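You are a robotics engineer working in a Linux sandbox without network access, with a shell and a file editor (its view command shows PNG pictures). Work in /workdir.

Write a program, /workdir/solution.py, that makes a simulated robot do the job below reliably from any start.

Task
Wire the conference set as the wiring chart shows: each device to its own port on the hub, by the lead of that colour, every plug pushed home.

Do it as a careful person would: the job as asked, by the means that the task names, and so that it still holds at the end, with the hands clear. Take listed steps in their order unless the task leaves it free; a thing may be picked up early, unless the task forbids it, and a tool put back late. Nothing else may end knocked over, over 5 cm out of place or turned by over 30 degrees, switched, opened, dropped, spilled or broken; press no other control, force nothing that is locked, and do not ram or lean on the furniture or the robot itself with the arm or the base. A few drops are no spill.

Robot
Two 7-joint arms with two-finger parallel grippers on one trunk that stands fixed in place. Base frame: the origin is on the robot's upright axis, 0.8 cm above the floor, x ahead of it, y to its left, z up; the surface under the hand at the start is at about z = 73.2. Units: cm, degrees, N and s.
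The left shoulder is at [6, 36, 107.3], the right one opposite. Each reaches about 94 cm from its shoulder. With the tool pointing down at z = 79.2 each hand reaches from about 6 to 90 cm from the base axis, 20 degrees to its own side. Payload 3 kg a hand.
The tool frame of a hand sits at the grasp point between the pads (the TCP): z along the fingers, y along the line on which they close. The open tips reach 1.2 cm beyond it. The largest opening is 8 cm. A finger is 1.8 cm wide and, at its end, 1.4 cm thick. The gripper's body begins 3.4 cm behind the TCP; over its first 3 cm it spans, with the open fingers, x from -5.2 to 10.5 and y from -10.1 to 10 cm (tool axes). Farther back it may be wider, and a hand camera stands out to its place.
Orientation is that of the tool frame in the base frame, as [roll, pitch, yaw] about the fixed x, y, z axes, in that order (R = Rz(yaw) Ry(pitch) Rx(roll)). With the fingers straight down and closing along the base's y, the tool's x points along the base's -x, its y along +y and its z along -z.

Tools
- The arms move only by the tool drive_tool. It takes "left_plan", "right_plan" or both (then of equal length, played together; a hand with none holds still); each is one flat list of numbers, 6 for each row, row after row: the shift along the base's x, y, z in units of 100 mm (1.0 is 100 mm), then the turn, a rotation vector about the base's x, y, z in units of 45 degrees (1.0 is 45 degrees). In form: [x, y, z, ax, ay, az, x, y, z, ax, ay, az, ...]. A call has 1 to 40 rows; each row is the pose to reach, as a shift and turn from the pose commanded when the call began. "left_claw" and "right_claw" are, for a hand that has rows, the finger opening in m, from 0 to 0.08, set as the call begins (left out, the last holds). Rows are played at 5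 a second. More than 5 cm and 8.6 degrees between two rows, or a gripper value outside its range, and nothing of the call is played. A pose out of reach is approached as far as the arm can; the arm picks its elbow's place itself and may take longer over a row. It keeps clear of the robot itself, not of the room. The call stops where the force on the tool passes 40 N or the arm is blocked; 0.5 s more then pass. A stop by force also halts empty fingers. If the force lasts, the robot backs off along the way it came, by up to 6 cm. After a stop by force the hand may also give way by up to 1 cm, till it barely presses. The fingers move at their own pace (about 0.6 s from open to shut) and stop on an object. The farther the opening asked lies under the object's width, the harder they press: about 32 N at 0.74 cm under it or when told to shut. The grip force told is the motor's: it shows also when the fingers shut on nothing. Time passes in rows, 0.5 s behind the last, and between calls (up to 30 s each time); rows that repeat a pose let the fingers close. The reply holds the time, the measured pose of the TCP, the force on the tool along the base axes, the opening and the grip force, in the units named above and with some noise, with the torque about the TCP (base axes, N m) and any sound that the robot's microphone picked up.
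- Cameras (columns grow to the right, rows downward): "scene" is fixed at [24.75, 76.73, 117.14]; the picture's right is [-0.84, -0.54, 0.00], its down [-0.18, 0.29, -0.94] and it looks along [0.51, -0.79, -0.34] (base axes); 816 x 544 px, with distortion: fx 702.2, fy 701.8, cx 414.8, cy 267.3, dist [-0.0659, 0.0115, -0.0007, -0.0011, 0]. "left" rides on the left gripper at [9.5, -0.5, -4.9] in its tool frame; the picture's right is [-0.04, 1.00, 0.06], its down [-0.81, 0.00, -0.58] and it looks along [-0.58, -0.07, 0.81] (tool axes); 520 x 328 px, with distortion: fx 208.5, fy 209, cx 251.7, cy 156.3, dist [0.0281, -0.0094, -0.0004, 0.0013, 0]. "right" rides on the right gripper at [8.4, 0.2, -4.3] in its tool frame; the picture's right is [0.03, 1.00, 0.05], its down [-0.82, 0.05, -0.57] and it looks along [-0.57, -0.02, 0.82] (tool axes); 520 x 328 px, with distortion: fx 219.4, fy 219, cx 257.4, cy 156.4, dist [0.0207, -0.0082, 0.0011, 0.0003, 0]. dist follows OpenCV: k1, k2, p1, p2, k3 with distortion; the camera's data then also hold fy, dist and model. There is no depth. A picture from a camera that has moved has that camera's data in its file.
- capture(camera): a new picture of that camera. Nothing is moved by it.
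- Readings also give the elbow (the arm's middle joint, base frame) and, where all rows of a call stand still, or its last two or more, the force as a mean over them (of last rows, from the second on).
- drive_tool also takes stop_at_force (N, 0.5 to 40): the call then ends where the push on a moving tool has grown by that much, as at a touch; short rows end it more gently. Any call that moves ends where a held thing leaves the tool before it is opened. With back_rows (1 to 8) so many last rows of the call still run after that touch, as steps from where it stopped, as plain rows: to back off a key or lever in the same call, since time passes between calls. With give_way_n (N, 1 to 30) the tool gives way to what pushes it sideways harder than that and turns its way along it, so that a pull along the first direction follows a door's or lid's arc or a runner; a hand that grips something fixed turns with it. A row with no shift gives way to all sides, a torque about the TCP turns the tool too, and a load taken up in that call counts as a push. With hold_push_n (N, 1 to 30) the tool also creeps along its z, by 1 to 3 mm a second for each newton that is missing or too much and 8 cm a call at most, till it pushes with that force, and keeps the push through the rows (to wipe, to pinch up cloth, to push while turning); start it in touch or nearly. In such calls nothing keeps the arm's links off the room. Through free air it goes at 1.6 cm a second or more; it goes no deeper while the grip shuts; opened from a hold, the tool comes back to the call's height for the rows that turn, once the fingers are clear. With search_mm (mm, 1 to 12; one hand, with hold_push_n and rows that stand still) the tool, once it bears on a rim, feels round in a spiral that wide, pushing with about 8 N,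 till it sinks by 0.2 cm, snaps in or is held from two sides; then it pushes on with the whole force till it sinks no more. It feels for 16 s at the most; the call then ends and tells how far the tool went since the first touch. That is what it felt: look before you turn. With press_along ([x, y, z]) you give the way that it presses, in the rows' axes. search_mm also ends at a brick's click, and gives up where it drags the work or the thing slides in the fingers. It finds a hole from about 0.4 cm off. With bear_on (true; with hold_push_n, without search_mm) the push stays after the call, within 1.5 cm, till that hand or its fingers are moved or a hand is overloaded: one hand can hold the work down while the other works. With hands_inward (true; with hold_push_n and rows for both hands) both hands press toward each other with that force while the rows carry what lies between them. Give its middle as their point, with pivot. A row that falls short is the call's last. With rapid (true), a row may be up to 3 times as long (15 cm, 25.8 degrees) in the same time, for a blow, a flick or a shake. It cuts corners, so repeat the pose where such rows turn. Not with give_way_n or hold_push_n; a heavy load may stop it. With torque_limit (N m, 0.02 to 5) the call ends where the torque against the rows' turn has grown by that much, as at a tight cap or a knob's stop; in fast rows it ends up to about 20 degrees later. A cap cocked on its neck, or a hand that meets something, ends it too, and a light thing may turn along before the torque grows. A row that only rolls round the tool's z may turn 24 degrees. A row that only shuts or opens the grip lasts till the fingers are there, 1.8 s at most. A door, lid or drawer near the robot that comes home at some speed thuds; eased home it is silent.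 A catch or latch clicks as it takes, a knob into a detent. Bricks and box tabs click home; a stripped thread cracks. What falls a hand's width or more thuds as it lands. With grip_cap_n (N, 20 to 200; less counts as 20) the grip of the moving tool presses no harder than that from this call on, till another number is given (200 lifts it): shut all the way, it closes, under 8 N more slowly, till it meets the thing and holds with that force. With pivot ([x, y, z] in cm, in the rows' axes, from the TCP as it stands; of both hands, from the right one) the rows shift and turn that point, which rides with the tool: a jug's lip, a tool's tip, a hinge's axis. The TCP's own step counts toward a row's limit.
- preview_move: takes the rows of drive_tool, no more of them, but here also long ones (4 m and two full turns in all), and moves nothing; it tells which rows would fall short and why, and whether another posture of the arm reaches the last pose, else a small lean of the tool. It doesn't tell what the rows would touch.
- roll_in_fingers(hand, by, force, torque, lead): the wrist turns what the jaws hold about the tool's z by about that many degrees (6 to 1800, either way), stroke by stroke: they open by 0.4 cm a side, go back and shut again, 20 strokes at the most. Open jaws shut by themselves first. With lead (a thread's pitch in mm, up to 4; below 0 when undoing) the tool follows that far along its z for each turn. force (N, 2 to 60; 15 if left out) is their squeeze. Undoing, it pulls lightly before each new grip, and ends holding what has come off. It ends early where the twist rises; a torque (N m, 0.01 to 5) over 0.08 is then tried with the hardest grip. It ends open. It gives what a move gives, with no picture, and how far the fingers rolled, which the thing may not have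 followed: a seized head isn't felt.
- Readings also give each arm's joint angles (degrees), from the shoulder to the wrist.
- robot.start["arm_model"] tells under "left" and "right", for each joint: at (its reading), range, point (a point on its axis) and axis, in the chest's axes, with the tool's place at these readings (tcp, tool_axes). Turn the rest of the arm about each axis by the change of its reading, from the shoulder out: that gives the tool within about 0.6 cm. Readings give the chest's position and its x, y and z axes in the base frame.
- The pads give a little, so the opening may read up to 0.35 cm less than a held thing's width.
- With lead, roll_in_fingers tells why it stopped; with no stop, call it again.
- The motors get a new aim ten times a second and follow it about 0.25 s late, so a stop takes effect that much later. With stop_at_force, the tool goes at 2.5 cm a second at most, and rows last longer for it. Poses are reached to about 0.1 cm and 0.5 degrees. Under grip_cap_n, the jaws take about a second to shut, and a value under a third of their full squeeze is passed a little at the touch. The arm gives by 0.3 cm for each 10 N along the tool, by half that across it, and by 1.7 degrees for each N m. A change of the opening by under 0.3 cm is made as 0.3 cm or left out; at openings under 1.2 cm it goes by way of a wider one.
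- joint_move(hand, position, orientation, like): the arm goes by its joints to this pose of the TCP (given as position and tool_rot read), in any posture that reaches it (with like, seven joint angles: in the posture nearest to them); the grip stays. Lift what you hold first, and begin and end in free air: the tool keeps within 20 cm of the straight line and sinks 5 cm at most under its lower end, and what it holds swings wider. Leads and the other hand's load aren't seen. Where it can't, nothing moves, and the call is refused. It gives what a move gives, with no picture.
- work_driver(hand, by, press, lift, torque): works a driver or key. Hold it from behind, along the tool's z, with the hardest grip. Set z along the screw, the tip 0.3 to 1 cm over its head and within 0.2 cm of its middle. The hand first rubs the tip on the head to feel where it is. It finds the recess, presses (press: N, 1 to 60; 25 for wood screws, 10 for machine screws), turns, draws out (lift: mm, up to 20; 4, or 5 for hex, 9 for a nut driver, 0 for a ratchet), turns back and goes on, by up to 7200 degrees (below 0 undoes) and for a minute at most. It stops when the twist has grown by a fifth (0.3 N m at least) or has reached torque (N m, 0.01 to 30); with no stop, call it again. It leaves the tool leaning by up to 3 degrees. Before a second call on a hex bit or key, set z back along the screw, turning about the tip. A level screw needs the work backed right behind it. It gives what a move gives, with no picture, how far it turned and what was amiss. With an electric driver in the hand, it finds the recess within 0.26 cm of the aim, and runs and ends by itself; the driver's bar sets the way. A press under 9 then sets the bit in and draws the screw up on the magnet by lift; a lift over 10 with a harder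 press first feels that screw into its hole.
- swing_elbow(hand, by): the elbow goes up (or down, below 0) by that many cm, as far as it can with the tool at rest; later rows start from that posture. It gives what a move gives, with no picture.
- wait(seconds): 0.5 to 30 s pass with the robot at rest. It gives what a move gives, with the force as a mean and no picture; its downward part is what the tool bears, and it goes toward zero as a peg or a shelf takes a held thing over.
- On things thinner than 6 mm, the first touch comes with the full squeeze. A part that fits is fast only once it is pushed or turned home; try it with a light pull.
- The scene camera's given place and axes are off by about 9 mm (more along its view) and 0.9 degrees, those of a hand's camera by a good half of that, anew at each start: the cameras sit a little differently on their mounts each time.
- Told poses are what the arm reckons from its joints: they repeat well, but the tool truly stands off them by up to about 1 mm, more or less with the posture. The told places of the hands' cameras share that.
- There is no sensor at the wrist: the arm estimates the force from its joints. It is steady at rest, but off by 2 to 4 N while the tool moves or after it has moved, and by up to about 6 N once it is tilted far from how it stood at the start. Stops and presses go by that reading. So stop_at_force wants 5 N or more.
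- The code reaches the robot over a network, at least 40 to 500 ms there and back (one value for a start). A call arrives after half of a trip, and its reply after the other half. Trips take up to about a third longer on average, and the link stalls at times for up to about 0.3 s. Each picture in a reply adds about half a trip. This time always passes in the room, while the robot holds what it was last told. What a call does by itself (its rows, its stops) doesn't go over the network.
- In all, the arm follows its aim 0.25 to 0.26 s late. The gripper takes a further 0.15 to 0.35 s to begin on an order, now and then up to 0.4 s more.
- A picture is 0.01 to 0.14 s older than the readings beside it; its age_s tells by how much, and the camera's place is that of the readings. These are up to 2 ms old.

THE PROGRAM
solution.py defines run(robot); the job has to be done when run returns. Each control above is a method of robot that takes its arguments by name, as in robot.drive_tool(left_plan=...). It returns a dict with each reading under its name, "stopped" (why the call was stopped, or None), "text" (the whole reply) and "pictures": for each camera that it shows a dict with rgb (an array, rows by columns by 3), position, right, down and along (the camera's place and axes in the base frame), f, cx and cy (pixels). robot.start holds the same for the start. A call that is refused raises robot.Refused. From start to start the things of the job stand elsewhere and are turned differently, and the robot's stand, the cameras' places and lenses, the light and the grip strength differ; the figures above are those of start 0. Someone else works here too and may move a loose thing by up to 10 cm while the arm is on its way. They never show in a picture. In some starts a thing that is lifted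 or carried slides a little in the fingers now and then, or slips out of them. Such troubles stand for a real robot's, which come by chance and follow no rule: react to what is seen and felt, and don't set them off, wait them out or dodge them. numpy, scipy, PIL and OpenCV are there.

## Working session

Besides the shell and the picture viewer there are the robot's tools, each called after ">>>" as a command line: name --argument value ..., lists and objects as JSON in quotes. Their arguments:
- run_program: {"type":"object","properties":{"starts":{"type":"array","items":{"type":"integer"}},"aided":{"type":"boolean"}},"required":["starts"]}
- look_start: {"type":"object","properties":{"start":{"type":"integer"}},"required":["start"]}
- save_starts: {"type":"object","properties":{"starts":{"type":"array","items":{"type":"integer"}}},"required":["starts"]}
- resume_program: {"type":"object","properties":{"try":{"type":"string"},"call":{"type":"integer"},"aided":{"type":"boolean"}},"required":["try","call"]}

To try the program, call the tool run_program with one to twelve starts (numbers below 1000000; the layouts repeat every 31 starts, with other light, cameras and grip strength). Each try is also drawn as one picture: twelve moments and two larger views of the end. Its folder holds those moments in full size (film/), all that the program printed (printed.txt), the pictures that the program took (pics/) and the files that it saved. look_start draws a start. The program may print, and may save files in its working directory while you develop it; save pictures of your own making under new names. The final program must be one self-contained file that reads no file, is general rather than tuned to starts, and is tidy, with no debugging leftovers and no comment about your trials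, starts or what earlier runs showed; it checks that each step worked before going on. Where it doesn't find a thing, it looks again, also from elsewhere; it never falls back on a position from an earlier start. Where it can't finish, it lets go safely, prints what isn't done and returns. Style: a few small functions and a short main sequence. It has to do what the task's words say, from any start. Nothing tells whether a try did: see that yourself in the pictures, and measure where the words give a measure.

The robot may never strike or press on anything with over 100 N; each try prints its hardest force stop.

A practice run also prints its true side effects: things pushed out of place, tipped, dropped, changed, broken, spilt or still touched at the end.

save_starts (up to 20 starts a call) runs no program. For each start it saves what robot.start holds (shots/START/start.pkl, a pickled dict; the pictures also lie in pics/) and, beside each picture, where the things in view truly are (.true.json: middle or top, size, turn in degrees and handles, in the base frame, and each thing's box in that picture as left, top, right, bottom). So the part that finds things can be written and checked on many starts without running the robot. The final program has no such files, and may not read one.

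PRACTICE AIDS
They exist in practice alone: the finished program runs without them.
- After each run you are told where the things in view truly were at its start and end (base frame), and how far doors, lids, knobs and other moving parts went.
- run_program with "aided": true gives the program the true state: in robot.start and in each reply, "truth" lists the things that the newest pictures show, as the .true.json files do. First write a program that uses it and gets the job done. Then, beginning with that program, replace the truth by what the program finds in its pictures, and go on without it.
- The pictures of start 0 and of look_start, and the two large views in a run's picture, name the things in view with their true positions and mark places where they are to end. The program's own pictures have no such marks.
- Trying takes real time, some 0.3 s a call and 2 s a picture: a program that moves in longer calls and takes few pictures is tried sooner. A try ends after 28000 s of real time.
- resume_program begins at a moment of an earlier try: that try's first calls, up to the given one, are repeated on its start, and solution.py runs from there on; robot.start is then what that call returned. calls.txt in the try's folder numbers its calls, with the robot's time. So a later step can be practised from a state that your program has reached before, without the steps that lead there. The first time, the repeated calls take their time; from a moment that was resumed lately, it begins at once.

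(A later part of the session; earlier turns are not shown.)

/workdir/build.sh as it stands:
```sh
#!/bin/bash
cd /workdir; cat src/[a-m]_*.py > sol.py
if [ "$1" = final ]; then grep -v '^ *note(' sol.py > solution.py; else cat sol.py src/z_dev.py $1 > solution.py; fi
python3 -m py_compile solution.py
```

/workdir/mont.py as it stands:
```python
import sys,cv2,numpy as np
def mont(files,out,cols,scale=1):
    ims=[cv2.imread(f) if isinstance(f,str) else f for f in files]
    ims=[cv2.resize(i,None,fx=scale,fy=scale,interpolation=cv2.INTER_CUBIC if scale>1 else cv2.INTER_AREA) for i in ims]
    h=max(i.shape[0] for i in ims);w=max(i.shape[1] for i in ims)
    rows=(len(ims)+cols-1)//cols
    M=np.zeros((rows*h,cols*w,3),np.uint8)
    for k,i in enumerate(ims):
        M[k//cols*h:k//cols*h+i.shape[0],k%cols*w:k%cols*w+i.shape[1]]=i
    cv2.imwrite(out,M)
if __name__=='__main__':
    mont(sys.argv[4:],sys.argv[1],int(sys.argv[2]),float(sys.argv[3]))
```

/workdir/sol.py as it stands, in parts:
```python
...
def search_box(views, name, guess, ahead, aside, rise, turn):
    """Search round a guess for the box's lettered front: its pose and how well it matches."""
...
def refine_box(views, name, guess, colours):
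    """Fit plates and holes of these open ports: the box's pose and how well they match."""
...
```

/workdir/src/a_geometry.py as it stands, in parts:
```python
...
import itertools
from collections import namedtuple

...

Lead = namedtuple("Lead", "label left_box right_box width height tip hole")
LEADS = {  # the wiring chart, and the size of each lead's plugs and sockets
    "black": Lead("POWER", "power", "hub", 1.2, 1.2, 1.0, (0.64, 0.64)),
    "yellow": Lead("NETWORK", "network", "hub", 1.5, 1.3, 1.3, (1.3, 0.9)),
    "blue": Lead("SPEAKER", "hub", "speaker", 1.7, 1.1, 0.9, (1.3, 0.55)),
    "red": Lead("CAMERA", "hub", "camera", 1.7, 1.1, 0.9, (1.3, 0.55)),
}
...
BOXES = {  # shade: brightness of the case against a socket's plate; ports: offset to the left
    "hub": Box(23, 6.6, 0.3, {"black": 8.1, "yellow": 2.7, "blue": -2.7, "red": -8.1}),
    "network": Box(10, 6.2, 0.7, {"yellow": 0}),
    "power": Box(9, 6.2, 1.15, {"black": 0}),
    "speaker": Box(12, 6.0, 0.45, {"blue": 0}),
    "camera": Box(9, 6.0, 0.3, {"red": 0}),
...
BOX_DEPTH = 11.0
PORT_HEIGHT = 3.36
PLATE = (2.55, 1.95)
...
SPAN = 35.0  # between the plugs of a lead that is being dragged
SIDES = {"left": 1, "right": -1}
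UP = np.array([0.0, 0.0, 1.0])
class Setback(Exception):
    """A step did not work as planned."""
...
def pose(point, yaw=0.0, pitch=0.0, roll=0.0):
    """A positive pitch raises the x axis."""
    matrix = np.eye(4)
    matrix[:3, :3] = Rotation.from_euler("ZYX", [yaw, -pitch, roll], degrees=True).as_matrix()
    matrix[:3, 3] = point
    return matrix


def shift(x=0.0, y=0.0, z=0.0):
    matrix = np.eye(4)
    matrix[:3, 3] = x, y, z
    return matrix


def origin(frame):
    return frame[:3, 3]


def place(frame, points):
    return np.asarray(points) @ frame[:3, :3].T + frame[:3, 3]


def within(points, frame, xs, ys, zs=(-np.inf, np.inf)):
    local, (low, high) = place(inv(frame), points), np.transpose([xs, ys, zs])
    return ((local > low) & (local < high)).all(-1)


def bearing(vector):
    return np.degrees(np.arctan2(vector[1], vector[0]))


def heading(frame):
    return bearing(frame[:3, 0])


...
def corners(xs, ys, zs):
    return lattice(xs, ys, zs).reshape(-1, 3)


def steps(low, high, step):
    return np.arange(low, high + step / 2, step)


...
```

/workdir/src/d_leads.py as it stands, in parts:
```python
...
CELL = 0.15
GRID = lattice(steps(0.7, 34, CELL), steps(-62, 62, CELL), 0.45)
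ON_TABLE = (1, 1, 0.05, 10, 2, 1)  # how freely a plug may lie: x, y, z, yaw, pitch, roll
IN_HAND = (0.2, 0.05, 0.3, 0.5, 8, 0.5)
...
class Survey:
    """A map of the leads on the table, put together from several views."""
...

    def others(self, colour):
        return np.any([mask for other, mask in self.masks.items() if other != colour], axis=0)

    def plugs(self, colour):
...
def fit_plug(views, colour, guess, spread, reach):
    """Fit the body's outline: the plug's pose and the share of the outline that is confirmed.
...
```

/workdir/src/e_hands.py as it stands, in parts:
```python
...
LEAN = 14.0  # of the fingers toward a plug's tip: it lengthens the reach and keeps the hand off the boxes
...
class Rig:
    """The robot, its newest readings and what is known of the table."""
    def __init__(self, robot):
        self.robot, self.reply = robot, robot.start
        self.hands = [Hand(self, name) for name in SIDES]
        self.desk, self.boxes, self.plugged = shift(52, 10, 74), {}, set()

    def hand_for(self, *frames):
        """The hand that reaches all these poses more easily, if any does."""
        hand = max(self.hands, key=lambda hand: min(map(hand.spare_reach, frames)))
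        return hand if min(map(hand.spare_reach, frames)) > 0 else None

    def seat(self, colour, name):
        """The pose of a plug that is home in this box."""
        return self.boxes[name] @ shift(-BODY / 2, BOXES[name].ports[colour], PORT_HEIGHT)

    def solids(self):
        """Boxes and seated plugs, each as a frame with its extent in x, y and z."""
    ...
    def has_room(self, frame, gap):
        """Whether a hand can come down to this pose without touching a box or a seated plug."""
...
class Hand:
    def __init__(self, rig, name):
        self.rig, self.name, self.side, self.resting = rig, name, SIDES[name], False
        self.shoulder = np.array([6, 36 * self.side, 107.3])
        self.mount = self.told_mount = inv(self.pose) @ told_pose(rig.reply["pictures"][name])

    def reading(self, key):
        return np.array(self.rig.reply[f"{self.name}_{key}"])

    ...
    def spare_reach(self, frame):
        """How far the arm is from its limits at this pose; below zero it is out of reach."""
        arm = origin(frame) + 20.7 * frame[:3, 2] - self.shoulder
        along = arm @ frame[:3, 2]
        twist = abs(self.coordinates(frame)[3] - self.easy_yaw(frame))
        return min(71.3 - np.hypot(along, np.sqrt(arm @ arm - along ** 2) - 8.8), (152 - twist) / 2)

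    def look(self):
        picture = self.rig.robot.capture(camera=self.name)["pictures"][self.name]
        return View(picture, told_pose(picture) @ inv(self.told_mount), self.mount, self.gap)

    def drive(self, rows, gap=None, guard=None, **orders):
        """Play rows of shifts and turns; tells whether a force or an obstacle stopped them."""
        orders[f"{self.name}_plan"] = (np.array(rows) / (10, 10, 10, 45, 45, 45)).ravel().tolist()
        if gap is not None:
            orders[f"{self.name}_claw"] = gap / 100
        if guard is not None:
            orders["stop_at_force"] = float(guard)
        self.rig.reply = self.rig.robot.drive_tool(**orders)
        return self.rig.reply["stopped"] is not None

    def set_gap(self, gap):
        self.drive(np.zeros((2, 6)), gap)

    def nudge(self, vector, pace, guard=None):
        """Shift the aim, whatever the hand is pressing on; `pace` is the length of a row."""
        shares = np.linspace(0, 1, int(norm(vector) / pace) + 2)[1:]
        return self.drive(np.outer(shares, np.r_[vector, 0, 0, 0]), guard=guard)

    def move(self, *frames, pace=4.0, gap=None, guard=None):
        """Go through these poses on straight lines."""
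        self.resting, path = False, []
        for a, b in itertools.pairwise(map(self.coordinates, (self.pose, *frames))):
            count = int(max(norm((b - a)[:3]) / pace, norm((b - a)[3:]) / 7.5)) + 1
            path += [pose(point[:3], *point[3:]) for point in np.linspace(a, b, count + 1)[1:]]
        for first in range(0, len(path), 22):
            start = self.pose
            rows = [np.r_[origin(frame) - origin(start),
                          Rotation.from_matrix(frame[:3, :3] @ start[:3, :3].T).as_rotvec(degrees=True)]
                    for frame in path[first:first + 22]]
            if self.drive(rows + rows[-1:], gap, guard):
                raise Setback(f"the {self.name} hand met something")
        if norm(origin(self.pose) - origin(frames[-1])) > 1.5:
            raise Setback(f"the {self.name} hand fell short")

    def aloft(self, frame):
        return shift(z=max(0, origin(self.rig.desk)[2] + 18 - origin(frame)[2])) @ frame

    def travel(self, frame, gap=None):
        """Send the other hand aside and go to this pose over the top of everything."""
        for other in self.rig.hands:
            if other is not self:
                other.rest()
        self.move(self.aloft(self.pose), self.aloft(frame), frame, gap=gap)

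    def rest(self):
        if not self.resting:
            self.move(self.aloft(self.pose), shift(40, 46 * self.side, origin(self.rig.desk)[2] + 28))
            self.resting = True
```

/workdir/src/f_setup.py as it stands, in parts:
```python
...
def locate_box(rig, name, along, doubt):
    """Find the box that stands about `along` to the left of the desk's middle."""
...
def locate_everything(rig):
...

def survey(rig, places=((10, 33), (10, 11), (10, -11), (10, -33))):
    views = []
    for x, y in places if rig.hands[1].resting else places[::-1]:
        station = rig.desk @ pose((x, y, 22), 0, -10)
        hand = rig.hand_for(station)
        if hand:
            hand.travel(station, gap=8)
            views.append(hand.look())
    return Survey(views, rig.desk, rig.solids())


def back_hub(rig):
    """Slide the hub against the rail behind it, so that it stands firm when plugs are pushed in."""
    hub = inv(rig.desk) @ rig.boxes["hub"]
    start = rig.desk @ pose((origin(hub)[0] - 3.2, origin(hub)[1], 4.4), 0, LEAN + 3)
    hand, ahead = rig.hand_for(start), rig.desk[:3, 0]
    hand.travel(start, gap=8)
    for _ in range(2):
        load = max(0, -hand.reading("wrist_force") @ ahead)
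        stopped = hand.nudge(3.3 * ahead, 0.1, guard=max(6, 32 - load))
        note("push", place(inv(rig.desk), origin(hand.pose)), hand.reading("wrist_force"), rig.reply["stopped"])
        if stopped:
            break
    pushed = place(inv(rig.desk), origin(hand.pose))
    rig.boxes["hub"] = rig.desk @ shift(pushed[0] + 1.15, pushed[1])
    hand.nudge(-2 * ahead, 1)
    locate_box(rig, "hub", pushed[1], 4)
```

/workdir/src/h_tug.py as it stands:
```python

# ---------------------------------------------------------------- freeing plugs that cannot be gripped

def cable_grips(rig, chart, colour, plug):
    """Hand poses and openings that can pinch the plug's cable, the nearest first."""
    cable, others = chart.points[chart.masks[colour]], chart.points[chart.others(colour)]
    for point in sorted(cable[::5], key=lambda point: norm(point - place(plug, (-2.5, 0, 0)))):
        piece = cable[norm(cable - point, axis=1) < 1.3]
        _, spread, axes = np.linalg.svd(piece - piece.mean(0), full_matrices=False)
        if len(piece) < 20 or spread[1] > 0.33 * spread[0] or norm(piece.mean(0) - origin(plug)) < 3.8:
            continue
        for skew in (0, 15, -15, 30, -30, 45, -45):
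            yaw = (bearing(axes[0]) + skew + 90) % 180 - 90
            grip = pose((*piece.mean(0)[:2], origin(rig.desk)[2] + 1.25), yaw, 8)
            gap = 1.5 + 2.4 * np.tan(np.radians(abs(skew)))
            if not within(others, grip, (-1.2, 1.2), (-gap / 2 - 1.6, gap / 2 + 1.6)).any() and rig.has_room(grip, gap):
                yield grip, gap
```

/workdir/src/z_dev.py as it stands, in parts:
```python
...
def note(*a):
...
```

View /workdir/tmp/a.png

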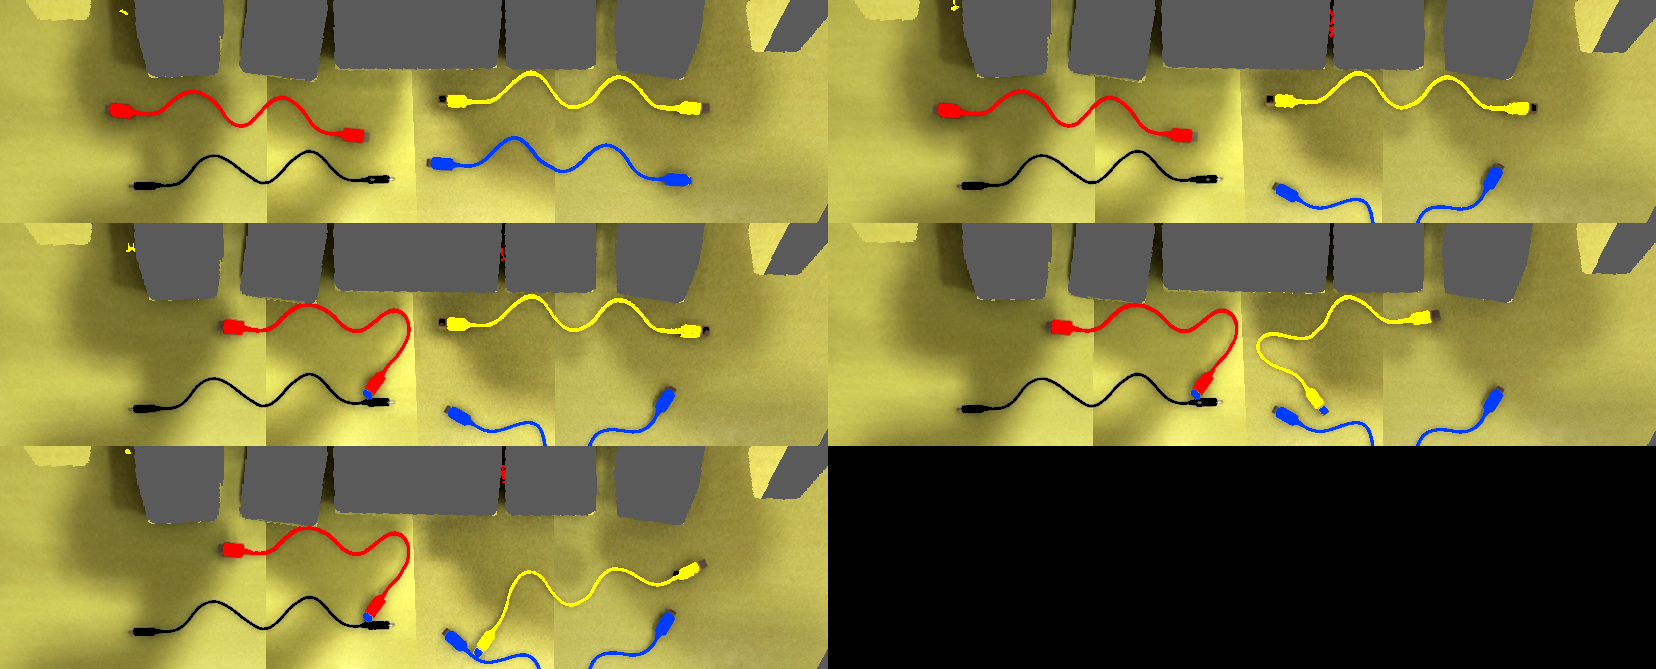

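```bash
cd /workdir && python3 - <<'E'
s=open('src/a_geometry.py').read()
s=s.replace("PORT_HEIGHT = 3.36","PORT_HEIGHT = 3.4").replace('"label left_box right_box width','"label device width')
s=s.replace('"power", "hub", ','"power", ').replace('"network", "hub", ','"network", ').replace('"hub", "speaker", ','"speaker", ').replace('"hub", "camera", ','"camera", ')
open('src/a_geometry.py','w').write(s)

s=open('src/d_leads.py').read()
s=s.replace('''    def others(self, colour):
        return np.any([mask for other, mask in self.masks.items() if other != colour], axis=0)
''','''    def others(self, colour, plug=None):
        """Where the other leads lie. This plug's metal tip, which mirrors any colour, is left out."""
        mask = np.any([mask for other, mask in self.masks.items() if other != colour], axis=0)
        return mask if plug is None else mask & ~within(self.points, plug, (-2.5, 3.3), (-1.15, 1.15))
''')
open('src/d_leads.py','w').write(s)

s=open('src/e_hands.py').read()
s=s.replace("self.desk, self.boxes, self.plugged = shift(52, 10, 74), {}, set()","self.desk, self.boxes, self.plugged, self.survey = shift(52, 10, 74), {}, set(), None")
s=s.replace('''        self.rig, self.name, self.side, self.resting = rig, name, SIDES[name], False
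''','''        self.rig, self.name, self.side = rig, name, SIDES[name]
        self.resting, self.taken_at = False, None
''')
s=s.replace('''        self.rig.reply = self.rig.robot.drive_tool(**orders)
''','''        try:
            self.rig.reply = self.rig.robot.drive_tool(**orders)
        except self.rig.robot.Refused as refusal:
            raise Setback(f"a move was refused: {refusal}") from None
''')
a=s.index('    def move(self'); b=s.index("        for first in range")
s=s[:a]+'''    def path(self, frames, pace):
        """Short steps on straight lines from the present pose through these."""
        path = []
        for a, b in itertools.pairwise(map(self.coordinates, (self.pose, *frames))):
            count = int(max(norm((b - a)[:3]) / pace, norm((b - a)[3:]) / 7.5)) + 1
            path += [pose(point[:3], *point[3:]) for point in np.linspace(a, b, count + 1)[1:]]
        return path

    def move(self, *frames, pace=4.0, gap=None, guard=None):
        self.resting, path = False, self.path(frames, pace)
'''+s[b:]
s=s.replace('''    def seat(self''','''    def on_desk(self, frame):
        return place(inv(self.desk), origin(frame))

    def seat(self''')
open('src/e_hands.py','w').write(s)

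s=open('src/f_setup.py').read()
a=s.index("def survey(")
s=s[:a]+'''def back_hub(rig):
    """Slide the hub against the rail behind it, so that it stands firm when plugs are pushed in."""
    x, y, _ = rig.on_desk(rig.boxes["hub"])
    start, ahead = rig.desk @ pose((x - 2.8, y, 4.4), 0, LEAN + 3), rig.desk[:3, 0]
    hand, stops = max(rig.hands, key=lambda hand: hand.spare_reach(start)), 0
    hand.travel(start, gap=8)
    for _ in range(30):
        stops += hand.nudge(0.33 * ahead, 0.1, guard=20)
        face = rig.on_desk(hand.pose)[0] + 1.15
        if stops > 2 or face > x + 4.2 or -hand.reading("wrist_force") @ ahead > 26:
            break
    note("push", face - x, hand.reading("wrist_force"), stops)
    hand.nudge(-2 * ahead, 1)
    locate_box(rig, "hub", y, 4)


def look_down(rig, places):
    views = []
    for x, y in places if rig.hands[1].resting else places[::-1]:
        for station in (rig.desk @ pose((x - back, y, 22), 0, back - 10) for back in (0, 5, 10)):
            if hand := rig.hand_for(station):
                hand.travel(station, gap=8)
                views.append(hand.look())
                break
    return views


def is_seated(rig, views, colour, name):
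    seat = rig.seat(colour, name)
    near = sorted(views, key=lambda view: norm(origin(view.camera) - origin(seat)))[:2]
    fits = [fit_plug([view], colour, seat, (0.5, 0.3, 0.05, 3, 1, 1), 0.5) for view in near]
    note("seated", colour, name, *[v for plug, match in fits for v in (origin(inv(seat) @ plug)[:2], match)])
    return max(match for _, match in fits) > 0.3


def survey(rig):
    """Map the leads, unless none was touched since; looks from more places if a plug is missing."""
    if rig.survey:
        return rig.survey
    views = []
    for places in ([(10, 33), (10, 11), (10, -11), (10, -33)], [(22, 50), (3, 22), (3, 0), (3, -22), (22, -50)]):
        views += look_down(rig, places)
        rig.plugged = {port for port in rig.plugged if is_seated(rig, views, *port)}
        found = Survey(views, rig.desk, rig.solids())
        free_ends = {colour: 2 - sum(colour in port for port in rig.plugged) for colour in LEADS}
        found.loose = {colour: found.plugs(colour)[:ends] for colour, ends in free_ends.items() if ends}
        note("loose", *[f"{c[:3]} {rig.on_desk(p)[:2].round().astype(int)} {heading(inv(rig.desk) @ p):.0f}" for c in found.loose for p in found.loose[c]])
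        if all(len(plugs) == free_ends[colour] for colour, plugs in found.loose.items()):
            break
    rig.survey = found
    return found

'''
open('src/f_setup.py','w').write(s)
E
cat > src/g_plugs.py <<'E'

# ---------------------------------------------------------------- taking and moving leads

PLUG_GRIP_HEIGHT = 1.45  # of the TCP over the table, with the fingertips just clear of it
CABLE_GRIP_HEIGHT = 1.3
CARRY_HEIGHT = 6.4
LANE = 10.5  # from the table's edge: here a low hand can turn without meeting a box

Grip = namedtuple("Grip", "frame gap held on_cable")  # held: the plug's pose in the shut hand


def raised(frame, by):
    return shift(z=by) @ frame


def plug_grip(rig, colour, plug):
    frame = pose((*place(plug, (-0.2, 0, 0))[:2], origin(rig.desk)[2] + PLUG_GRIP_HEIGHT), heading(plug), LEAN)
    return Grip(frame, LEADS[colour].width + 1.1, inv(frame) @ plug, False)


def is_grippable(rig, colour, plug):
    """Whether the fingers can come down on bare table at both sides of the plug."""
    grip, chart = plug_grip(rig, colour, plug), survey(rig)
    half = LEADS[colour].width / 2
    beside = within(chart.points, plug, (-1.2, 1.3), (-half - 2, half + 2))
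    beside &= ~within(chart.points, plug, (-2, 2), (-half - 0.5, half + 0.5)) | chart.others(colour, plug)
    covered = (beside & (chart.others(colour) | chart.masks[colour])).sum() * CELL ** 2
    return covered < 0.25 and rig.has_room(grip.frame, grip.gap)


def cable_grips(rig, colour, plug):
    """Ways to pinch the plug's cable, the nearest to the plug first."""
    chart = survey(rig)
    cable, others = chart.points[chart.masks[colour]], chart.points[chart.others(colour, plug)]
    for point in sorted(cable[::7], key=lambda point: norm(point - place(plug, (-3, 0, 0)))):
        piece = cable[norm(cable - point, axis=1) < 1.3]
        _, spread, axes = np.linalg.svd(piece - piece.mean(0), full_matrices=False)
        if len(piece) < 20 or spread[1] > 0.35 * spread[0] or norm(piece.mean(0) - origin(plug)) < 3.8:
            continue
        spot = (*piece.mean(0)[:2], origin(rig.desk)[2] + CABLE_GRIP_HEIGHT)
        along = (bearing(axes[0]) + 90) % 180 - 90
        for skew, yaw in itertools.product((0, 15, -15, 30, -30, 45, -45), (along, along + 180)):
            frame, gap = pose(spot, yaw + skew, 8), 1.5 + 2.4 * np.tan(np.radians(abs(skew)))
            crowded = within(others, frame, (-1.1, 1.4), (-gap / 2 - 1.6, gap / 2 + 1.6)).sum() > 3
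            if not crowded and abs(heading(frame)) < 125 and rig.has_room(frame, gap):
                yield Grip(frame, gap, inv(pose(spot, yaw, 8)) @ plug, True)


def take(rig, hand, colour, plug, grip):
    """Grip the plug or its cable and lift it; returns the plug's pose in the hand."""
    rig.survey = None
    hand.travel(raised(grip.frame, 6.5) @ pose((0, 0, 0), 0, 0 if grip.on_cable else -6), gap=grip.gap)
    seen, match = fit_plug([hand.look()], colour, plug, ON_TABLE, 0.5)
    note("hover", colour, seen, match, hand.name, grip.on_cable, origin(grip.held))
    if not grip.on_cable:
        if match < 0.45:
            raise Setback(f"the {colour} plug is no longer where it was")
        grip = plug_grip(rig, colour, seen)
    hand.move(raised(grip.frame, 4))
    hand.move(raised(grip.frame, 0.6), pace=0.5, guard=10)
    hand.nudge(-(1.1 if grip.on_cable else 0.6) * UP, 0.1, guard=6)
    hand.taken_at = grip.frame
    hand.set_gap(0)
    note("grip", hand.gap, rig.on_desk(hand.pose), hand.reading("wrist_force"))
    if not -0.3 < hand.gap - (0.45 if grip.on_cable else LEADS[colour].width) < 0.12:
        raise Setback(f"the {colour} lead was not gripped as planned")
    hand.move(raised(grip.frame, CARRY_HEIGHT - PLUG_GRIP_HEIGHT), pace=1.2)
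    return grip.held


def carry(rig, hand, goal):
    """Bring what the hand holds to this pose, by way of the lane if a box is in between."""
    def in_lane(frame):
        return shift(*rig.desk[:3, 0] * min(0, LANE - rig.on_desk(frame)[0])) @ frame

    for route in ([goal], [in_lane(hand.pose), goal], [in_lane(hand.pose), in_lane(goal), goal]):
        if all(rig.has_room(frame, 4) for frame in hand.path(route, 1)):
            break
    hand.move(*route, pace=1.5)


def let_go(hand):
    hand.set_gap(min(8, hand.gap + 1.2))
    hand.taken_at = None
    hand.move(raised(hand.pose, 3), pace=1)
    hand.move(hand.aloft(hand.pose))


def lay_down(rig, hand, frame):
    carry(rig, hand, raised(frame, CARRY_HEIGHT - PLUG_GRIP_HEIGHT))
    hand.nudge((origin(frame) + 0.25 * UP - origin(hand.pose)), 0.4, guard=8)
    let_go(hand)


def resting_places(rig, colour, plug, wish):
    """Poses in which the plug could be laid down clear of the other leads, the best first."""
    chart, local = survey(rig), inv(rig.desk) @ plug
    room = CELL * cv2.distanceTransform((~chart.others(colour, plug)).astype(np.uint8), cv2.DIST_L2, 5)
    footprint = np.r_[corners((-1, 1), steps(-3, 3, 1.5), 0), corners((-4, -2.5, 2.5), 0, 0)]
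    neighbours = [rig.on_desk(other)[:2] for name in chart.loose if name != colour for other in chart.loose[name]]
    anchors = [rig.on_desk(rig.seat(*port) @ shift(-5))[:2] for port in rig.plugged if colour in port]
    trailing = [rig.on_desk(other)[:2] for other in chart.loose[colour] if other is not plug]
    options = []
    for spot in corners(steps(4.5, 13.5, 1.5), steps(-56, 56, 1.5), 0)[:, :2]:
        if any(norm(spot - anchor) > SPAN - 6 for anchor in anchors):
            continue
        cost = 0.25 * norm((spot - wish) * (0.5, 1))
        for end in trailing:
            for point in np.linspace(origin(local)[:2], spot, 12):
                end = point + (end - point) * min(1, SPAN / norm(end - point))
            line = np.linspace(end, spot, 20)
            cost += sum(max(0, 5 - norm(line - other, axis=1).min()) for other in neighbours) * 0.5
            cost += 0.3 * max(0, SPAN - 3 - norm(end - spot))
        for turn in (0, 25, -25, 50, -50, 80, -80, 120, -120):
            frame = pose((*spot, origin(local)[2]), heading(local) + turn)
            cells = ((place(frame, footprint) - GRID[0, 0])[:, :2] / CELL).astype(int).clip(0, np.array(room.shape) - 1)
            clutter = np.maximum(0, 1.8 - room[cells[:, 0], cells[:, 1]]).sum()
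            options.append((cost + clutter + 0.03 * abs(turn) + 0.02 * max(0, abs(heading(frame)) - 90), frame))
    return [rig.desk @ frame for _, frame in sorted(options, key=lambda option: option[0])]


def relocate(rig, colour, plug, wish, suits=lambda frame: True):
    """Move a loose plug, by its body or else by its cable, to a free place near the wished one."""
    own = [plug_grip(rig, colour, plug)] if is_grippable(rig, colour, plug) else []
    places = resting_places(rig, colour, plug, wish)
    grips = (grip for grip in itertools.chain(own, cable_grips(rig, colour, plug)) if rig.hand_for(grip.frame))
    for grip in itertools.islice(grips, 6):
        for spot in places:
            release, later = spot @ inv(grip.held), plug_grip(rig, colour, spot)
            release = pose((*origin(release)[:2], origin(grip.frame)[2]), heading(release), 8 if grip.on_cable else LEAN)
            hand = rig.hand_for(grip.frame, release)
            if hand and suits(later.frame) and rig.has_room(release, 3) and rig.has_room(shift(1.5) @ later.frame, 4):
                note("relocate", colour, inv(rig.desk) @ plug, "to", inv(rig.desk) @ spot)
                take(rig, hand, colour, plug, grip)
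                lay_down(rig, hand, release)
                return
    raise Setback(f"the {colour} lead cannot be taken where it lies")

E
cat > src/h_insert.py <<'E'

# ---------------------------------------------------------------- plugging in

def sight_port(rig, hand, colour, name, held):
    """Measure the port past either side of the fingers; returns how the plug sits in them now."""
    views, first = [], np.sign(place(inv(rig.seat(colour, name)), origin(hand.pose))[1])
    for side in (first, -first):
        carry(rig, hand, rig.seat(colour, name) @ pose((-3, 5.4 * side, 3), 0, LEAN + 2))
        views.append(hand.look())
    guess, score = search_box(views, name, rig.boxes[name], (-1.4, 1.4), (-2, 2), 0.25, 8)
    frame, match = refine_box(views, name, guess, [colour])
    note("port", name, frame, score, match)
    if match < 0.8:
        rig.doubted.add(name)
        raise Setback(f"the {name} box is not where it was")
    rig.boxes[name] = frame
    plug, match = fit_plug(views[1:], colour, views[1].hand @ held, IN_HAND, 0.6)
    note("held", colour, plug, inv(views[1].hand) @ plug, match, hand.gap)
    return inv(views[1].hand) @ plug if match > 0.6 else held


def push_home(rig, hand, colour, name, held):
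    """Line the plug up, feel for the socket and push until it snaps in; tells whether it did."""
    seat, tip = rig.seat(colour, name), LEADS[colour].tip
    ahead = seat[:3, 0]
    hand.move(raised(seat @ shift(-3) @ inv(held), 2), seat @ shift(-tip - 1.2) @ inv(held), pace=1.2)
    hand.move(seat @ shift(-tip - 0.3) @ inv(held), pace=0.3)
    hand.drive(np.zeros((5, 6)), hold_push_n=28, search_mm=4, press_along=ahead.tolist())
    note("search", inv(seat) @ hand.pose @ held, [l for l in rig.reply["text"].split("\n") if l.startswith(("heard", "stop", "the"))])
    if "snap" not in rig.reply["text"]:
        hand.nudge(1.5 * ahead, 0.08, guard=32)
        note("more", inv(seat) @ hand.pose @ held, "snap" in rig.reply["text"], hand.reading("wrist_force"))
    home = "snap" in rig.reply["text"]
    if name != "hub":
        depth, aside, _ = origin(inv(seat) @ hand.pose @ held)
        rig.boxes[name] = rig.boxes[name] @ (shift(depth, aside) if home else shift(max(0, depth + tip / 2)))
    if not home:
        hand.nudge(-3 * ahead, 0.3)
        hand.move(raised(hand.pose, 2))
    return home


def plug_in(rig, hand, colour, name, plug):
    held = take(rig, hand, colour, plug, plug_grip(rig, colour, plug))
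    for _ in range(2):
        held = sight_port(rig, hand, colour, name, held)
        if push_home(rig, hand, colour, name, held):
            rig.plugged.add((colour, name))
            let_go(hand)
            return
    raise Setback(f"the {colour} plug did not go into the {name} box")

E
rm src/h_tug.py
cat > src/i_main.py <<'E'

# ---------------------------------------------------------------- the job

def recover(rig):
    """Put back what a hand still holds, lift the hands, and forget what may have changed."""
    rig.survey = None
    for hand in rig.hands:
        if hand.taken_at is not None:
            if hand.gap > 0.15 and rig.on_desk(hand.pose)[2] > 3:
                with suppress(Setback):
                    lay_down(rig, hand, hand.taken_at)
            with suppress(Setback):
                let_go(hand)


def repeat(rig, step, *details, tries=6):
    """Call a step until it tells that nothing is left for it to do."""
    for _ in range(tries):
        try:
            while rig.doubted:
                name = rig.doubted.pop()
                locate_box(rig, name, rig.on_desk(rig.boxes[name])[1], 8)
            if step(rig, *details):
                return
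        except Setback as setback:
            print(f"setback: {setback}")
            note("SETBACK", setback)
            recover(rig)


def own_side(colour):
    return np.sign(BOXES["hub"].ports[colour])


def bring_over(rig, colour):
    """Draw a wholly loose lead to the side of the table on which its device stands."""
    if any(colour in port for port in rig.plugged):
        return True
    chart, side = survey(rig), own_side(colour)
    if not chart.loose[colour] or side * np.median(GRID[chart.masks[colour], 1]) > 13:
        return True
    plug = max(chart.loose[colour], key=lambda plug: side * rig.on_desk(plug)[1])
    relocate(rig, colour, plug, (LANE, BOXES["hub"].ports[colour] + side * (SPAN + 3)))
    return False


def clear_ports(rig, colour):
    """Fetch out other loose plugs that this lead would shut in against the boxes."""
    ends = [rig.on_desk(rig.seat(colour, name))[1] for name in ("hub", LEADS[colour].device)]
    for other, plugs in survey(rig).loose.items():
        for plug in plugs:
            x, y, _ = rig.on_desk(plug)
            if other != colour and x > 15 and min(ends) - 7 < y < max(ends) + 7:
                relocate(rig, other, plug, (LANE, y))
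                return False
    return True


def connect(rig, colour, name):
    """Plug one end of a lead in, or else lay it where the hand that serves the port can take it."""
    if (colour, name) in rig.plugged:
        return True
    plugs, outward = survey(rig).loose[colour], own_side(colour) * (-1 if name == "hub" else 1)
    if not plugs:
        raise Setback(f"no loose {colour} plug is in sight")
    plug = max(plugs, key=lambda plug: outward * rig.on_desk(plug)[1])
    grip = plug_grip(rig, colour, plug)
    home = rig.seat(colour, name) @ shift(0 if name == "hub" else 2) @ inv(grip.held)
    hands = sorted(rig.hands, key=lambda hand: -hand.spare_reach(home))
    hands = hands if hands[1].spare_reach(home) > 1 else hands[:1]
    for hand in hands:
        if hand.spare_reach(grip.frame) > 0 and is_grippable(rig, colour, plug):
            plug_in(rig, hand, colour, name, plug)
            return True
    relocate(rig, colour, plug, (LANE, rig.on_desk(plug)[1]), lambda frame: hands[0].spare_reach(frame) > 7)
    return False


def wire(rig, colour):
    ports = {(colour, "hub"), (colour, LEADS[colour].device)}
    if ports <= rig.plugged:
        return
    for other in LEADS:
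        if own_side(other) != own_side(colour):
            repeat(rig, bring_over, other, tries=4)
    repeat(rig, bring_over, colour, tries=4)
    repeat(rig, clear_ports, colour, tries=3)
    for name in ("hub", LEADS[colour].device):
        repeat(rig, connect, colour, name)


def open_ports(rig):
    return [(colour, name) for name, box in BOXES.items() for colour in box.ports if (colour, name) not in rig.plugged]


def run(robot):
    rig = Rig(robot)
    try:
        locate_everything(rig)
        back_hub(rig)
        for _ in range(2):
            for colour in ("black", "yellow", "red", "blue"):
                wire(rig, colour)
            survey(rig)
    except Setback as setback:
        print(f"given up: {setback}")
        recover(rig)
    for hand in rig.hands:
        with suppress(Setback):
            hand.rest()
    for colour, name in open_ports(rig):
        print(f"not done: the {colour} lead is not plugged into the {name} box")
E
sed -i 's/^from collections import namedtuple/from collections import namedtuple\nfrom contextlib import suppress/' src/a_geometry.py
python3 - <<'E'
s=open('/workdir/src/e_hands.py').read()
s=s.replace("self.desk, self.boxes, self.plugged, self.survey = shift(52, 10, 74), {}, set(), None","self.desk, self.boxes, self.survey = shift(52, 10, 74), {}, None\n        self.plugged, self.doubted = set(), set()")
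open('/workdir/src/e_hands.py','w').write(s)
E
./build.sh
```

```text
(no output)
```

>>> run_program --starts '[1,14,3]' --aided true

```text
start 1: the program ran to its end; ended at 832 s after 407 calls; force stops 0; side effects: none; picture: runs/011_start1/film.png
truly, at the start (base frame, cm): yellow lead middle [77.9, -14.1, 74.0]; yellow plug middle [72.6, 2.9, 74.4], turned 13.0 degrees; yellow plug middle [80.6, -31.4, 74.4], turned -167.0 degrees; black lead middle [61.0, 32.2, 74.0]; black plug middle [58.1, 49.6, 74.3], turned 2.0 degrees; black plug middle [59.6, 14.7, 74.3], turned -178.0 degrees; red lead middle [70.3, 28.7, 74.0]; red plug middle [67.1, 46.0, 74.3], turned 4.0 degrees; red plug middle [69.4, 11.1, 74.3], turned -176.0 degrees; blue lead middle [64.8, -17.8, 74.0]; blue plug middle [61.7, -0.5, 74.3], turned 3.0 degrees; blue plug middle [63.6, -35.3, 74.3], turned -177.0 degrees; speakerphone middle [85.4, -11.1, 76.7], turned -78.0 degrees; camera stand middle [88.9, -24.4, 80.9], turned -83.0 degrees; network box middle [82.1, 27.6, 76.9], turned -88.0 degrees; power unit middle [80.2, 41.3, 76.9], turned -82.0 degrees
truly, at the end (base frame, cm): yellow lead middle [67.2, 17.5, 75.3]; yellow plug middle [76.0, 26.5, 77.2], turned -86.0 degrees; yellow plug middle [77.9, 10.6, 77.1], turned -84.0 degrees; black lead middle [68.0, 27.3, 75.6]; black plug middle [74.1, 40.5, 77.1], turned -83.0 degrees; black plug middle [77.1, 16.0, 77.1], turned -84.0 degrees; red lead middle [73.1, -13.6, 75.6]; red plug middle [79.0, -0.2, 77.1], turned -82.0 degrees; red plug middle [82.0, -25.3, 77.2], turned -83.0 degrees; blue lead middle [70.0, -4.4, 75.5]; blue plug middle [78.3, 5.2, 77.2], turned -83.0 degrees
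setback: the hub box is not where it was

start 14: the program ran to its end; ended at 4151 s after 1955 calls; force stops 9, the hardest at 53 N; side effects: none; picture: runs/011_start14/film.png
truly, at the start (base frame, cm): yellow lead middle [67.9, -32.6, 74.8]; yellow plug middle [69.9, -14.9, 75.2], turned -13.0 degrees; yellow plug middle [61.8, -49.2, 75.2], turned 167.0 degrees; black lead middle [65.8, 15.5, 74.8]; black plug middle [66.8, 33.1, 75.1], turned -10.0 degrees; black plug middle [60.8, -1.3, 75.1], turned 170.0 degrees; red lead middle [75.2, 17.1, 74.8]; red plug middle [78.5, 34.4, 75.1], turned -18.0 degrees; red plug middle [68.0, 1.1, 75.1], turned 162.0 degrees; blue lead middle [58.5, -28.6, 74.8]; blue plug middle [61.1, -11.2, 75.1], turned -15.0 degrees; blue plug middle [51.9, -44.8, 75.1], turned 165.0 degrees; power unit middle [88.4, 23.5, 77.6], turned -97.0 degrees; camera stand middle [74.1, -46.6, 81.7], turned -111.0 degrees; network box middle [85.2, 8.3, 77.6], turned -108.0 degrees; speakerphone middle [78.2, -31.2, 77.5], turned -102.0 degrees
truly, at the end (base frame, cm): yellow lead middle [69.6, 12.5, 77.6]; yellow plug middle [81.5, 18.6, 77.9], turned -140.0 degrees; yellow plug middle [69.4, 0.4, 79.2], turned -88.0 degrees; black lead middle [69.5, 17.7, 76.6]; black plug middle [83.2, 25.9, 77.9], turned -103.0 degrees; black plug middle [68.9, 5.7, 79.2], turned -86.0 degrees; red lead middle [59.3, -29.4, 75.5]; red plug middle [56.6, -12.5, 75.1], turned -25.0 degrees; red plug middle [67.7, -44.3, 77.9], turned -113.0 degrees; blue lead middle [60.7, -25.3, 75.4]; blue plug middle [70.5, -9.7, 75.1], turned -24.0 degrees; blue plug middle [54.9, -42.0, 75.7], turned 176.0 degrees; camera stand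 middle [74.4, -46.9, 81.7], turned -110.0 degrees
x is not where it was
setback: the right hand met something
setback: the right hand met something
setback: the right hand met something
setback: the right hand met something
setback: the yellow lead was not gripped as planned
setback: the left hand met something
setback: the left hand met something
setback: the left hand met something
setback: the left hand met something
setback: the left hand met something
setback: the right hand met something
setback: the hub box is not where it was
setback: the hub box was not found
setback: the blue lead was not gripped as planned
setback: the blue lead was not gripped as planned
setback: the blue lead was not gripped as planned
setback: the blue lead was not gripped as planned
setback: the blue lead was not gripped as planned
setback: the blue lead was not gripped as planned
setback: the blue lead was not gripped as planned
setback: the blue lead was not gripped as planned
setback: the blue lead was not gripped as planned
setback: the blue lead was not gripped as planned
setback: the left hand met something
setback: no loose black plug is in sight
setback: the right hand met something
setback: the right hand met something
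setback: no loose black plug is in sight
setback: the right hand met something
setback: the right hand met something
setback: the right hand met something
setback: the yellow plug is no longer where it was
setback: the right hand met something
setback: the right hand met something
setback: the right hand met something
setback: the hub box is not where it was
setback: the hub box was not found
setback: the hub box is not where it was
setback: the hub box was not found
setback: the hub box is not where it was
setback: the hub box was not found
setback: the right hand met something
setback: the right hand met something
setback: the right hand met something
setback: the right hand met something
setback: the right hand met something
setback: the blue plug did not go into the speaker box
setback: the speaker box is not where it was
setback: the speaker box is not where it was
setback: the speaker box is not where it was
setback: the speaker box is not where it was
not done: the black lead is not plugged into the hub box
not done: the yellow lead is not plugged into the hub box
not done: the blue lead is not plugged into the hub box
not done: the red lead is not plugged into the hub box
not done: the yellow lead is not plugged into the network box
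not done: the blue lead is not plugged into the speaker box

start 3: the program ran to its end; ended at 794 s after 432 calls; force stops 0; side effects: none; picture: runs/011_start3/film.png
truly, at the start (base frame, cm): yellow lead middle [68.7, -25.7, 74.7]; yellow plug middle [69.5, -7.9, 75.1], turned -9.0 degrees; yellow plug middle [63.8, -42.7, 75.1], turned 171.0 degrees; black lead middle [65.2, 19.0, 74.7]; black plug middle [60.9, 36.7, 75.0], turned 2.0 degrees; black plug middle [65.6, 1.3, 75.0], turned -179.0 degrees; red lead middle [63.5, 19.5, 74.8]; red plug middle [67.8, 36.2, 75.0], turned -13.0 degrees; red plug middle [55.6, 3.7, 75.0], turned 166.0 degrees; blue lead middle [60.1, -22.8, 74.7]; blue plug middle [58.2, -5.2, 75.0], turned -1.0 degrees; blue plug middle [57.6, -40.1, 75.0], turned 179.0 degrees; power unit middle [79.4, 30.2, 77.5], turned -87.0 degrees; network box middle [80.0, 17.9, 77.5], turned -89.0 degrees; camera stand middle [78.4, -34.8, 81.6], turned -91.0 degrees; speakerphone middle [80.2, -22.1, 77.4], turned -89.0 degrees
truly, at the end (base frame, cm): yellow lead middle [65.7, 10.0, 76.1]; yellow plug middle [75.5, 18.4, 77.8], turned -90.0 degrees; yellow plug middle [74.9, 1.3, 77.8], turned -92.0 degrees; black lead middle [67.4, 19.0, 76.2]; black plug middle [75.8, 31.0, 77.8], turned -90.0 degrees; black plug middle [74.9, 6.7, 77.8], turned -93.0 degrees; red lead middle [66.2, -21.7, 76.2]; red plug middle [74.3, -9.5, 77.8], turned -92.0 degrees; red plug middle [73.3, -34.5, 77.9], turned -91.0 degrees; blue lead middle [64.9, -12.6, 76.1]; blue plug middle [74.5, -4.0, 77.8], turned -92.0 degrees; blue plug middle [73.8, -21.6, 77.8], turned -89.0 degrees
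```

```bash
cd /workdir; grep -v "seated\| map \|box " runs/011_start14/log.txt | cut -c1-210 | sed -n 1,62p; python3 mont.py tmp/a.png 2 1 $(ls runs/011_start14/map*.png | head -12)
```

```text
 122 #24 push 2.08 [-26.5   2.8   1.6] 0
 148 #30 loose bla [ 6 40] 92 bla [7 5] -88 yel [ 18 -41] -90 yel [19 -6] 90 blu [10 -4] 87 blu [  7 -39] -93 red [17 44] 81 red [14  9] -97
 148 #30 relocate red <13.65 9.11 0.55|-96.5 0.1 0.0> to <4.50 -26.00 0.55|-96.5 -0.0 0.0>
 156 #31 hover red <13.70 8.79 0.52|-95.6 -1.6 0.0> 0.93 left False [-0.02  0.   -0.93] ERR <0.18 0.02 -0.10|0.4 -1.6 0.0>
 164 #31 grip 1.60 [13.69  9.02  1.5 ] [-0.1  0.1  0.6]
 199 #35 loose bla [ 6 40] 92 bla [7 5] -88 yel [ 18 -41] -92 yel [19 -6] 90 blu [  7 -39] -93 blu [10 -4] 86 red [12 10] 71 red [  4 -26] -96
 199 #35 relocate red <4.48 -25.70 0.55|-95.7 -0.1 -0.0> to <4.50 -26.00 0.55|-95.7 -0.0 0.0>
 212 #36 hover red <4.55 -25.97 0.52|-95.4 -1.9 -0.1> 0.93 left False [-0.02 -0.   -0.92] ERR <0.17 0.04 -0.10|-0.4 -1.9 -0.1>
 219 #36 grip 1.60 [  4.47 -25.72   1.5 ] [0.8 1.  4.4]
 249 #40 loose bla [ 6 40] 92 bla [7 5] -89 yel [19 -6] 88 yel [ 18 -41] -90 blu [  7 -39] -93 blu [10 -4] 87 red [12 10] 71 red [  4 -26] -95
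 249 #40 relocate red <4.43 -25.77 0.55|-94.8 -0.2 -0.1> to <4.50 -26.00 0.55|-94.8 -0.0 0.0>
 262 #41 hover red <4.53 -26.03 0.52|-95.3 -1.5 -0.2> 0.92 left False [-0.02  0.   -0.92] ERR <0.20 0.12 -0.10|-0.3 -1.5 -0.2>
 269 #41 grip 1.64 [  4.56 -25.82   1.51] [ 2.5 -0.3  2.7]
 299 #45 loose bla [ 6 40] 92 bla [7 5] -88 yel [ 18 -41] -90 yel [19 -6] 89 blu [  7 -39] -93 blu [10 -4] 86 red [12 10] 71 red [  5 -26] -94
 299 #45 relocate red <4.57 -25.69 0.55|-94.2 -0.1 -0.0> to <4.50 -26.00 0.55|-94.2 -0.0 0.0>
 311 #46 hover red <4.63 -25.95 0.52|-94.7 -1.1 -0.1> 0.93 left False [-0.02  0.   -0.92] ERR <0.17 0.03 -0.10|0.3 -1.1 -0.1>
 319 #46 grip 1.64 [  4.73 -25.79   1.52] [ 0.9 -0.6  0.4]
 349 #50 loose bla [ 6 40] 92 bla [7 5] -88 yel [ 18 -41] -90 yel [19 -6] 89 blu [  7 -39] -93 blu [10 -4] 86 red [12 10] 71 red [  5 -26] -94
 359 #51 hover black <7.16 4.94 0.59|-88.4 0.5 0.0> 0.93 left False [-0.01  0.   -0.87] ERR <0.23 -0.01 -0.03|-0.4 0.5 0.0>
 366 #51 grip 1.05 [7.17 5.16 1.53] [-0.2 -0.6  3.4]
 375 #53 port hub <24.89 -0.32 0.10|-1.1 -0.0 0.0> 0.74 0.94 ERR <-0.13 0.07 0.08|-1.1 -0.0 0.0>
 375 #53 held black  <-0.01 0.00 -0.87|0.1 -13.9 0.0> 0.72 1.09 ERR <0.22 0.01 0.04|0.1 2.0 0.2>
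 384 #53 EVENT [] stopped in row 5 (left hand): it sank and bears again, or is held from two sides; the commanded pose is now the measured one <23.65 7.79 4.34|-1.1 11.4 0.7>
 384 #53 search <0.27 -0.01 -0.02|0.2 -2.5 0.7> ['the left tool went since the first touch: [0.82, -0.16, -0.04]', 'heard: snap', 'stopped in row 5 (left hand): it sank and bears again, or is held from two side
 406 #57 loose bla [ 7 34] 63 yel [19 -6] 89 yel [ 18 -41] -92 blu [  7 -39] -93 blu [10 -4] 86 red [12 10] 71 red [  5 -26] -94
 416 #58 hover black <6.86 34.18 0.59|63.9 0.7 0.1> 0.93 left False [-0.01  0.   -0.87] ERR <0.13 0.05 -0.03|-0.1 0.7 0.1>
 423 #58 grip 1.05 [ 6.83 33.98  1.5 ] [1.4 0.2 1.5]
 431 #60 port power <23.46 34.70 0.09|4.0 -0.0 0.0> 0.86 0.92 ERR <-0.06 0.01 0.07|-1.0 -0.0 0.0>
 431 #60 held black  <0.02 0.01 -0.83|0.0 -13.7 0.1> 0.82 1.05 ERR <0.18 0.05 0.06|-0.0 2.4 0.1>
 442 #60 EVENT [] stopped in row 5 (left hand): it sank and bears again, or is held from two sides; the commanded pose is now the measured one <23.63 35.53 4.28|3.0 9.3 0.6>
 442 #60 search <1.88 0.83 -0.03|-0.8 -4.4 0.7> ['the left tool went since the first touch: [2.56, 0.44, 0.04]', 'heard: snap', 'stopped in row 5 (left hand): it sank and bears again, or is held from two sides;
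 464 #64 loose yel [ 18 -41] -90 yel [19 -6] 91 blu [  7 -39] -93 blu [10 -4] 86 red [12 10] 71 red [  5 -26] -94
 464 #64 relocate red <4.55 -25.58 0.55|-94.0 -0.1 0.0> to <4.50 -26.00 0.55|-94.0 -0.0 0.0>
 476 #65 hover red <4.60 -25.90 0.52|-94.7 -2.0 0.0> 0.93 left False [-0.02  0.   -0.93] ERR <0.19 0.11 -0.10|0.3 -2.0 0.0>
 483 #65 grip 1.64 [  4.65 -25.73   1.53] [ 1.8 -0.1  0.6]
 513 #69 loose yel [ 18 -41] -92 yel [19 -6] 89 blu [  7 -39] -93 blu [10 -4] 86 red [12 10] 71 red [  5 -26] -95
 513 #69 relocate red <4.61 -25.57 0.55|-95.0 -0.1 0.2> to <4.50 -26.00 0.55|-95.0 -0.0 0.0>
 526 #70 hover red <4.63 -25.90 0.52|-95.0 -1.7 0.1> 0.93 left False [-0.02  0.   -0.93] ERR <0.22 0.05 -0.10|-0.0 -1.7 0.1>
 533 #70 grip 1.64 [  4.6  -25.75   1.49] [ 0.6 -0.2  2.4]
 563 #74 loose yel [ 18 -41] -89 yel [19 -6] 89 blu [  7 -39] -93 blu [10 -4] 86 red [12 10] 71 red [  4 -26] -95
 563 #74 relocate red <4.47 -25.64 0.54|-95.2 -0.1 0.3> to <4.50 -26.00 0.54|-95.2 -0.0 0.0>
 575 #75 hover red <4.53 -25.95 0.52|-95.1 -1.5 0.2> 0.92 left False [-0.03  0.   -0.93] ERR <0.16 0.02 -0.10|-0.1 -1.5 0.2>
 583 #75 grip 1.60 [  4.6  -25.74   1.5 ] [1.9 2.6 1.9]
 613 #79 loose yel [19 -6] 91 yel [ 18 -41] -90 blu [  7 -39] -93 blu [10 -4] 86 red [12 10] 71 red [  5 -26] -96
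 613 #79 relocate red <4.57 -25.64 0.54|-96.2 -0.1 0.3> to <4.50 -26.00 0.54|-96.2 -0.0 0.0>
 626 #80 hover red <4.58 -25.91 0.52|-95.6 -1.5 0.2> 0.92 left False [-0.03  0.   -0.93] ERR <0.14 -0.02 -0.09|0.4 -1.5 0.2>
 633 #80 grip 1.60 [  4.64 -25.75   1.51] [0.2 0.6 1.7]
 663 #84 loose yel [ 18 -41] -91 yel [19 -6] 90 blu [  7 -39] -93 blu [10 -4] 86 red [12 10] 71 red [  5 -26] -95
 663 #84 relocate yellow <18.90 -6.39 0.64|90.4 0.5 -0.1> to <4.50 28.00 0.64|115.4 -0.0 0.0>
 669 #85 hover yellow <19.03 -6.39 0.57|89.0 0.2 -0.1> 0.94 right True [-5.08  2.31  0.05] ERR <-0.01 -0.15 -0.15|0.0 0.2 -0.1>
 677 #85 grip 0.31 [ 19.36 -11.87   1.41] [-0.7 -0.3  2.7]
 713 #89 loose yel [17 -5] -63 yel [ 4 28] 109 blu [10 -4] 86 blu [  7 -39] -93 red [  5 -25] -86 red [ 9 12] 67
 713 #89 relocate yellow <4.46 28.32 0.65|109.1 -0.1 -0.3> to <6.00 29.50 0.65|84.1 -0.0 0.0>
 726 #90 hover yellow <4.47 28.49 0.60|105.9 -2.6 -0.2> 0.95 right False [-0.    0.   -0.83] ERR <0.12 -0.02 -0.12|-0.1 -2.6 -0.2>
 734 #90 grip 1.44 [ 4.54 28.34  1.52] [-0.4  0.6  1.1]
 764 #94 loose yel [17 -5] -64 yel [ 6 29] 92 blu [10 -4] 87 blu [  7 -39] -93 red [  5 -25] -86 red [ 9 12] 67
 764 #94 relocate yellow <6.07 29.15 0.65|91.8 -0.1 -0.3> to <10.50 40.00 0.65|91.8 -0.0 0.0>
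 771 #95 hover yellow <6.02 29.35 0.60|89.2 -2.6 -0.3> 0.98 left False [-0.   -0.   -0.83] ERR <0.12 0.08 -0.12|-0.8 -2.6 -0.3>
 779 #95 grip 1.44 [ 6.07 29.09  1.51] [ 1.6 -0.3  4.5]
 810 #99 loose yel [10 40] 89 yel [14  4] -73 blu [  7 -39] -93 blu [10 -4] 87 red [ 9 12] 67 red [  5 -25] -85
 810 #99 relocate yellow <14.40 4.40 0.64|-72.9 -0.1 0.2> to <13.50 5.50 0.64|-47.9 -0.0 0.0>
 817 #100 hover yellow <14.39 4.61 0.57|-74.7 -0.7 1.6> 0.88 right True [-4.52 -0.74 -0.03] ERR <-0.29 0.08 -0.15|0.3 -0.7 1.6>
```

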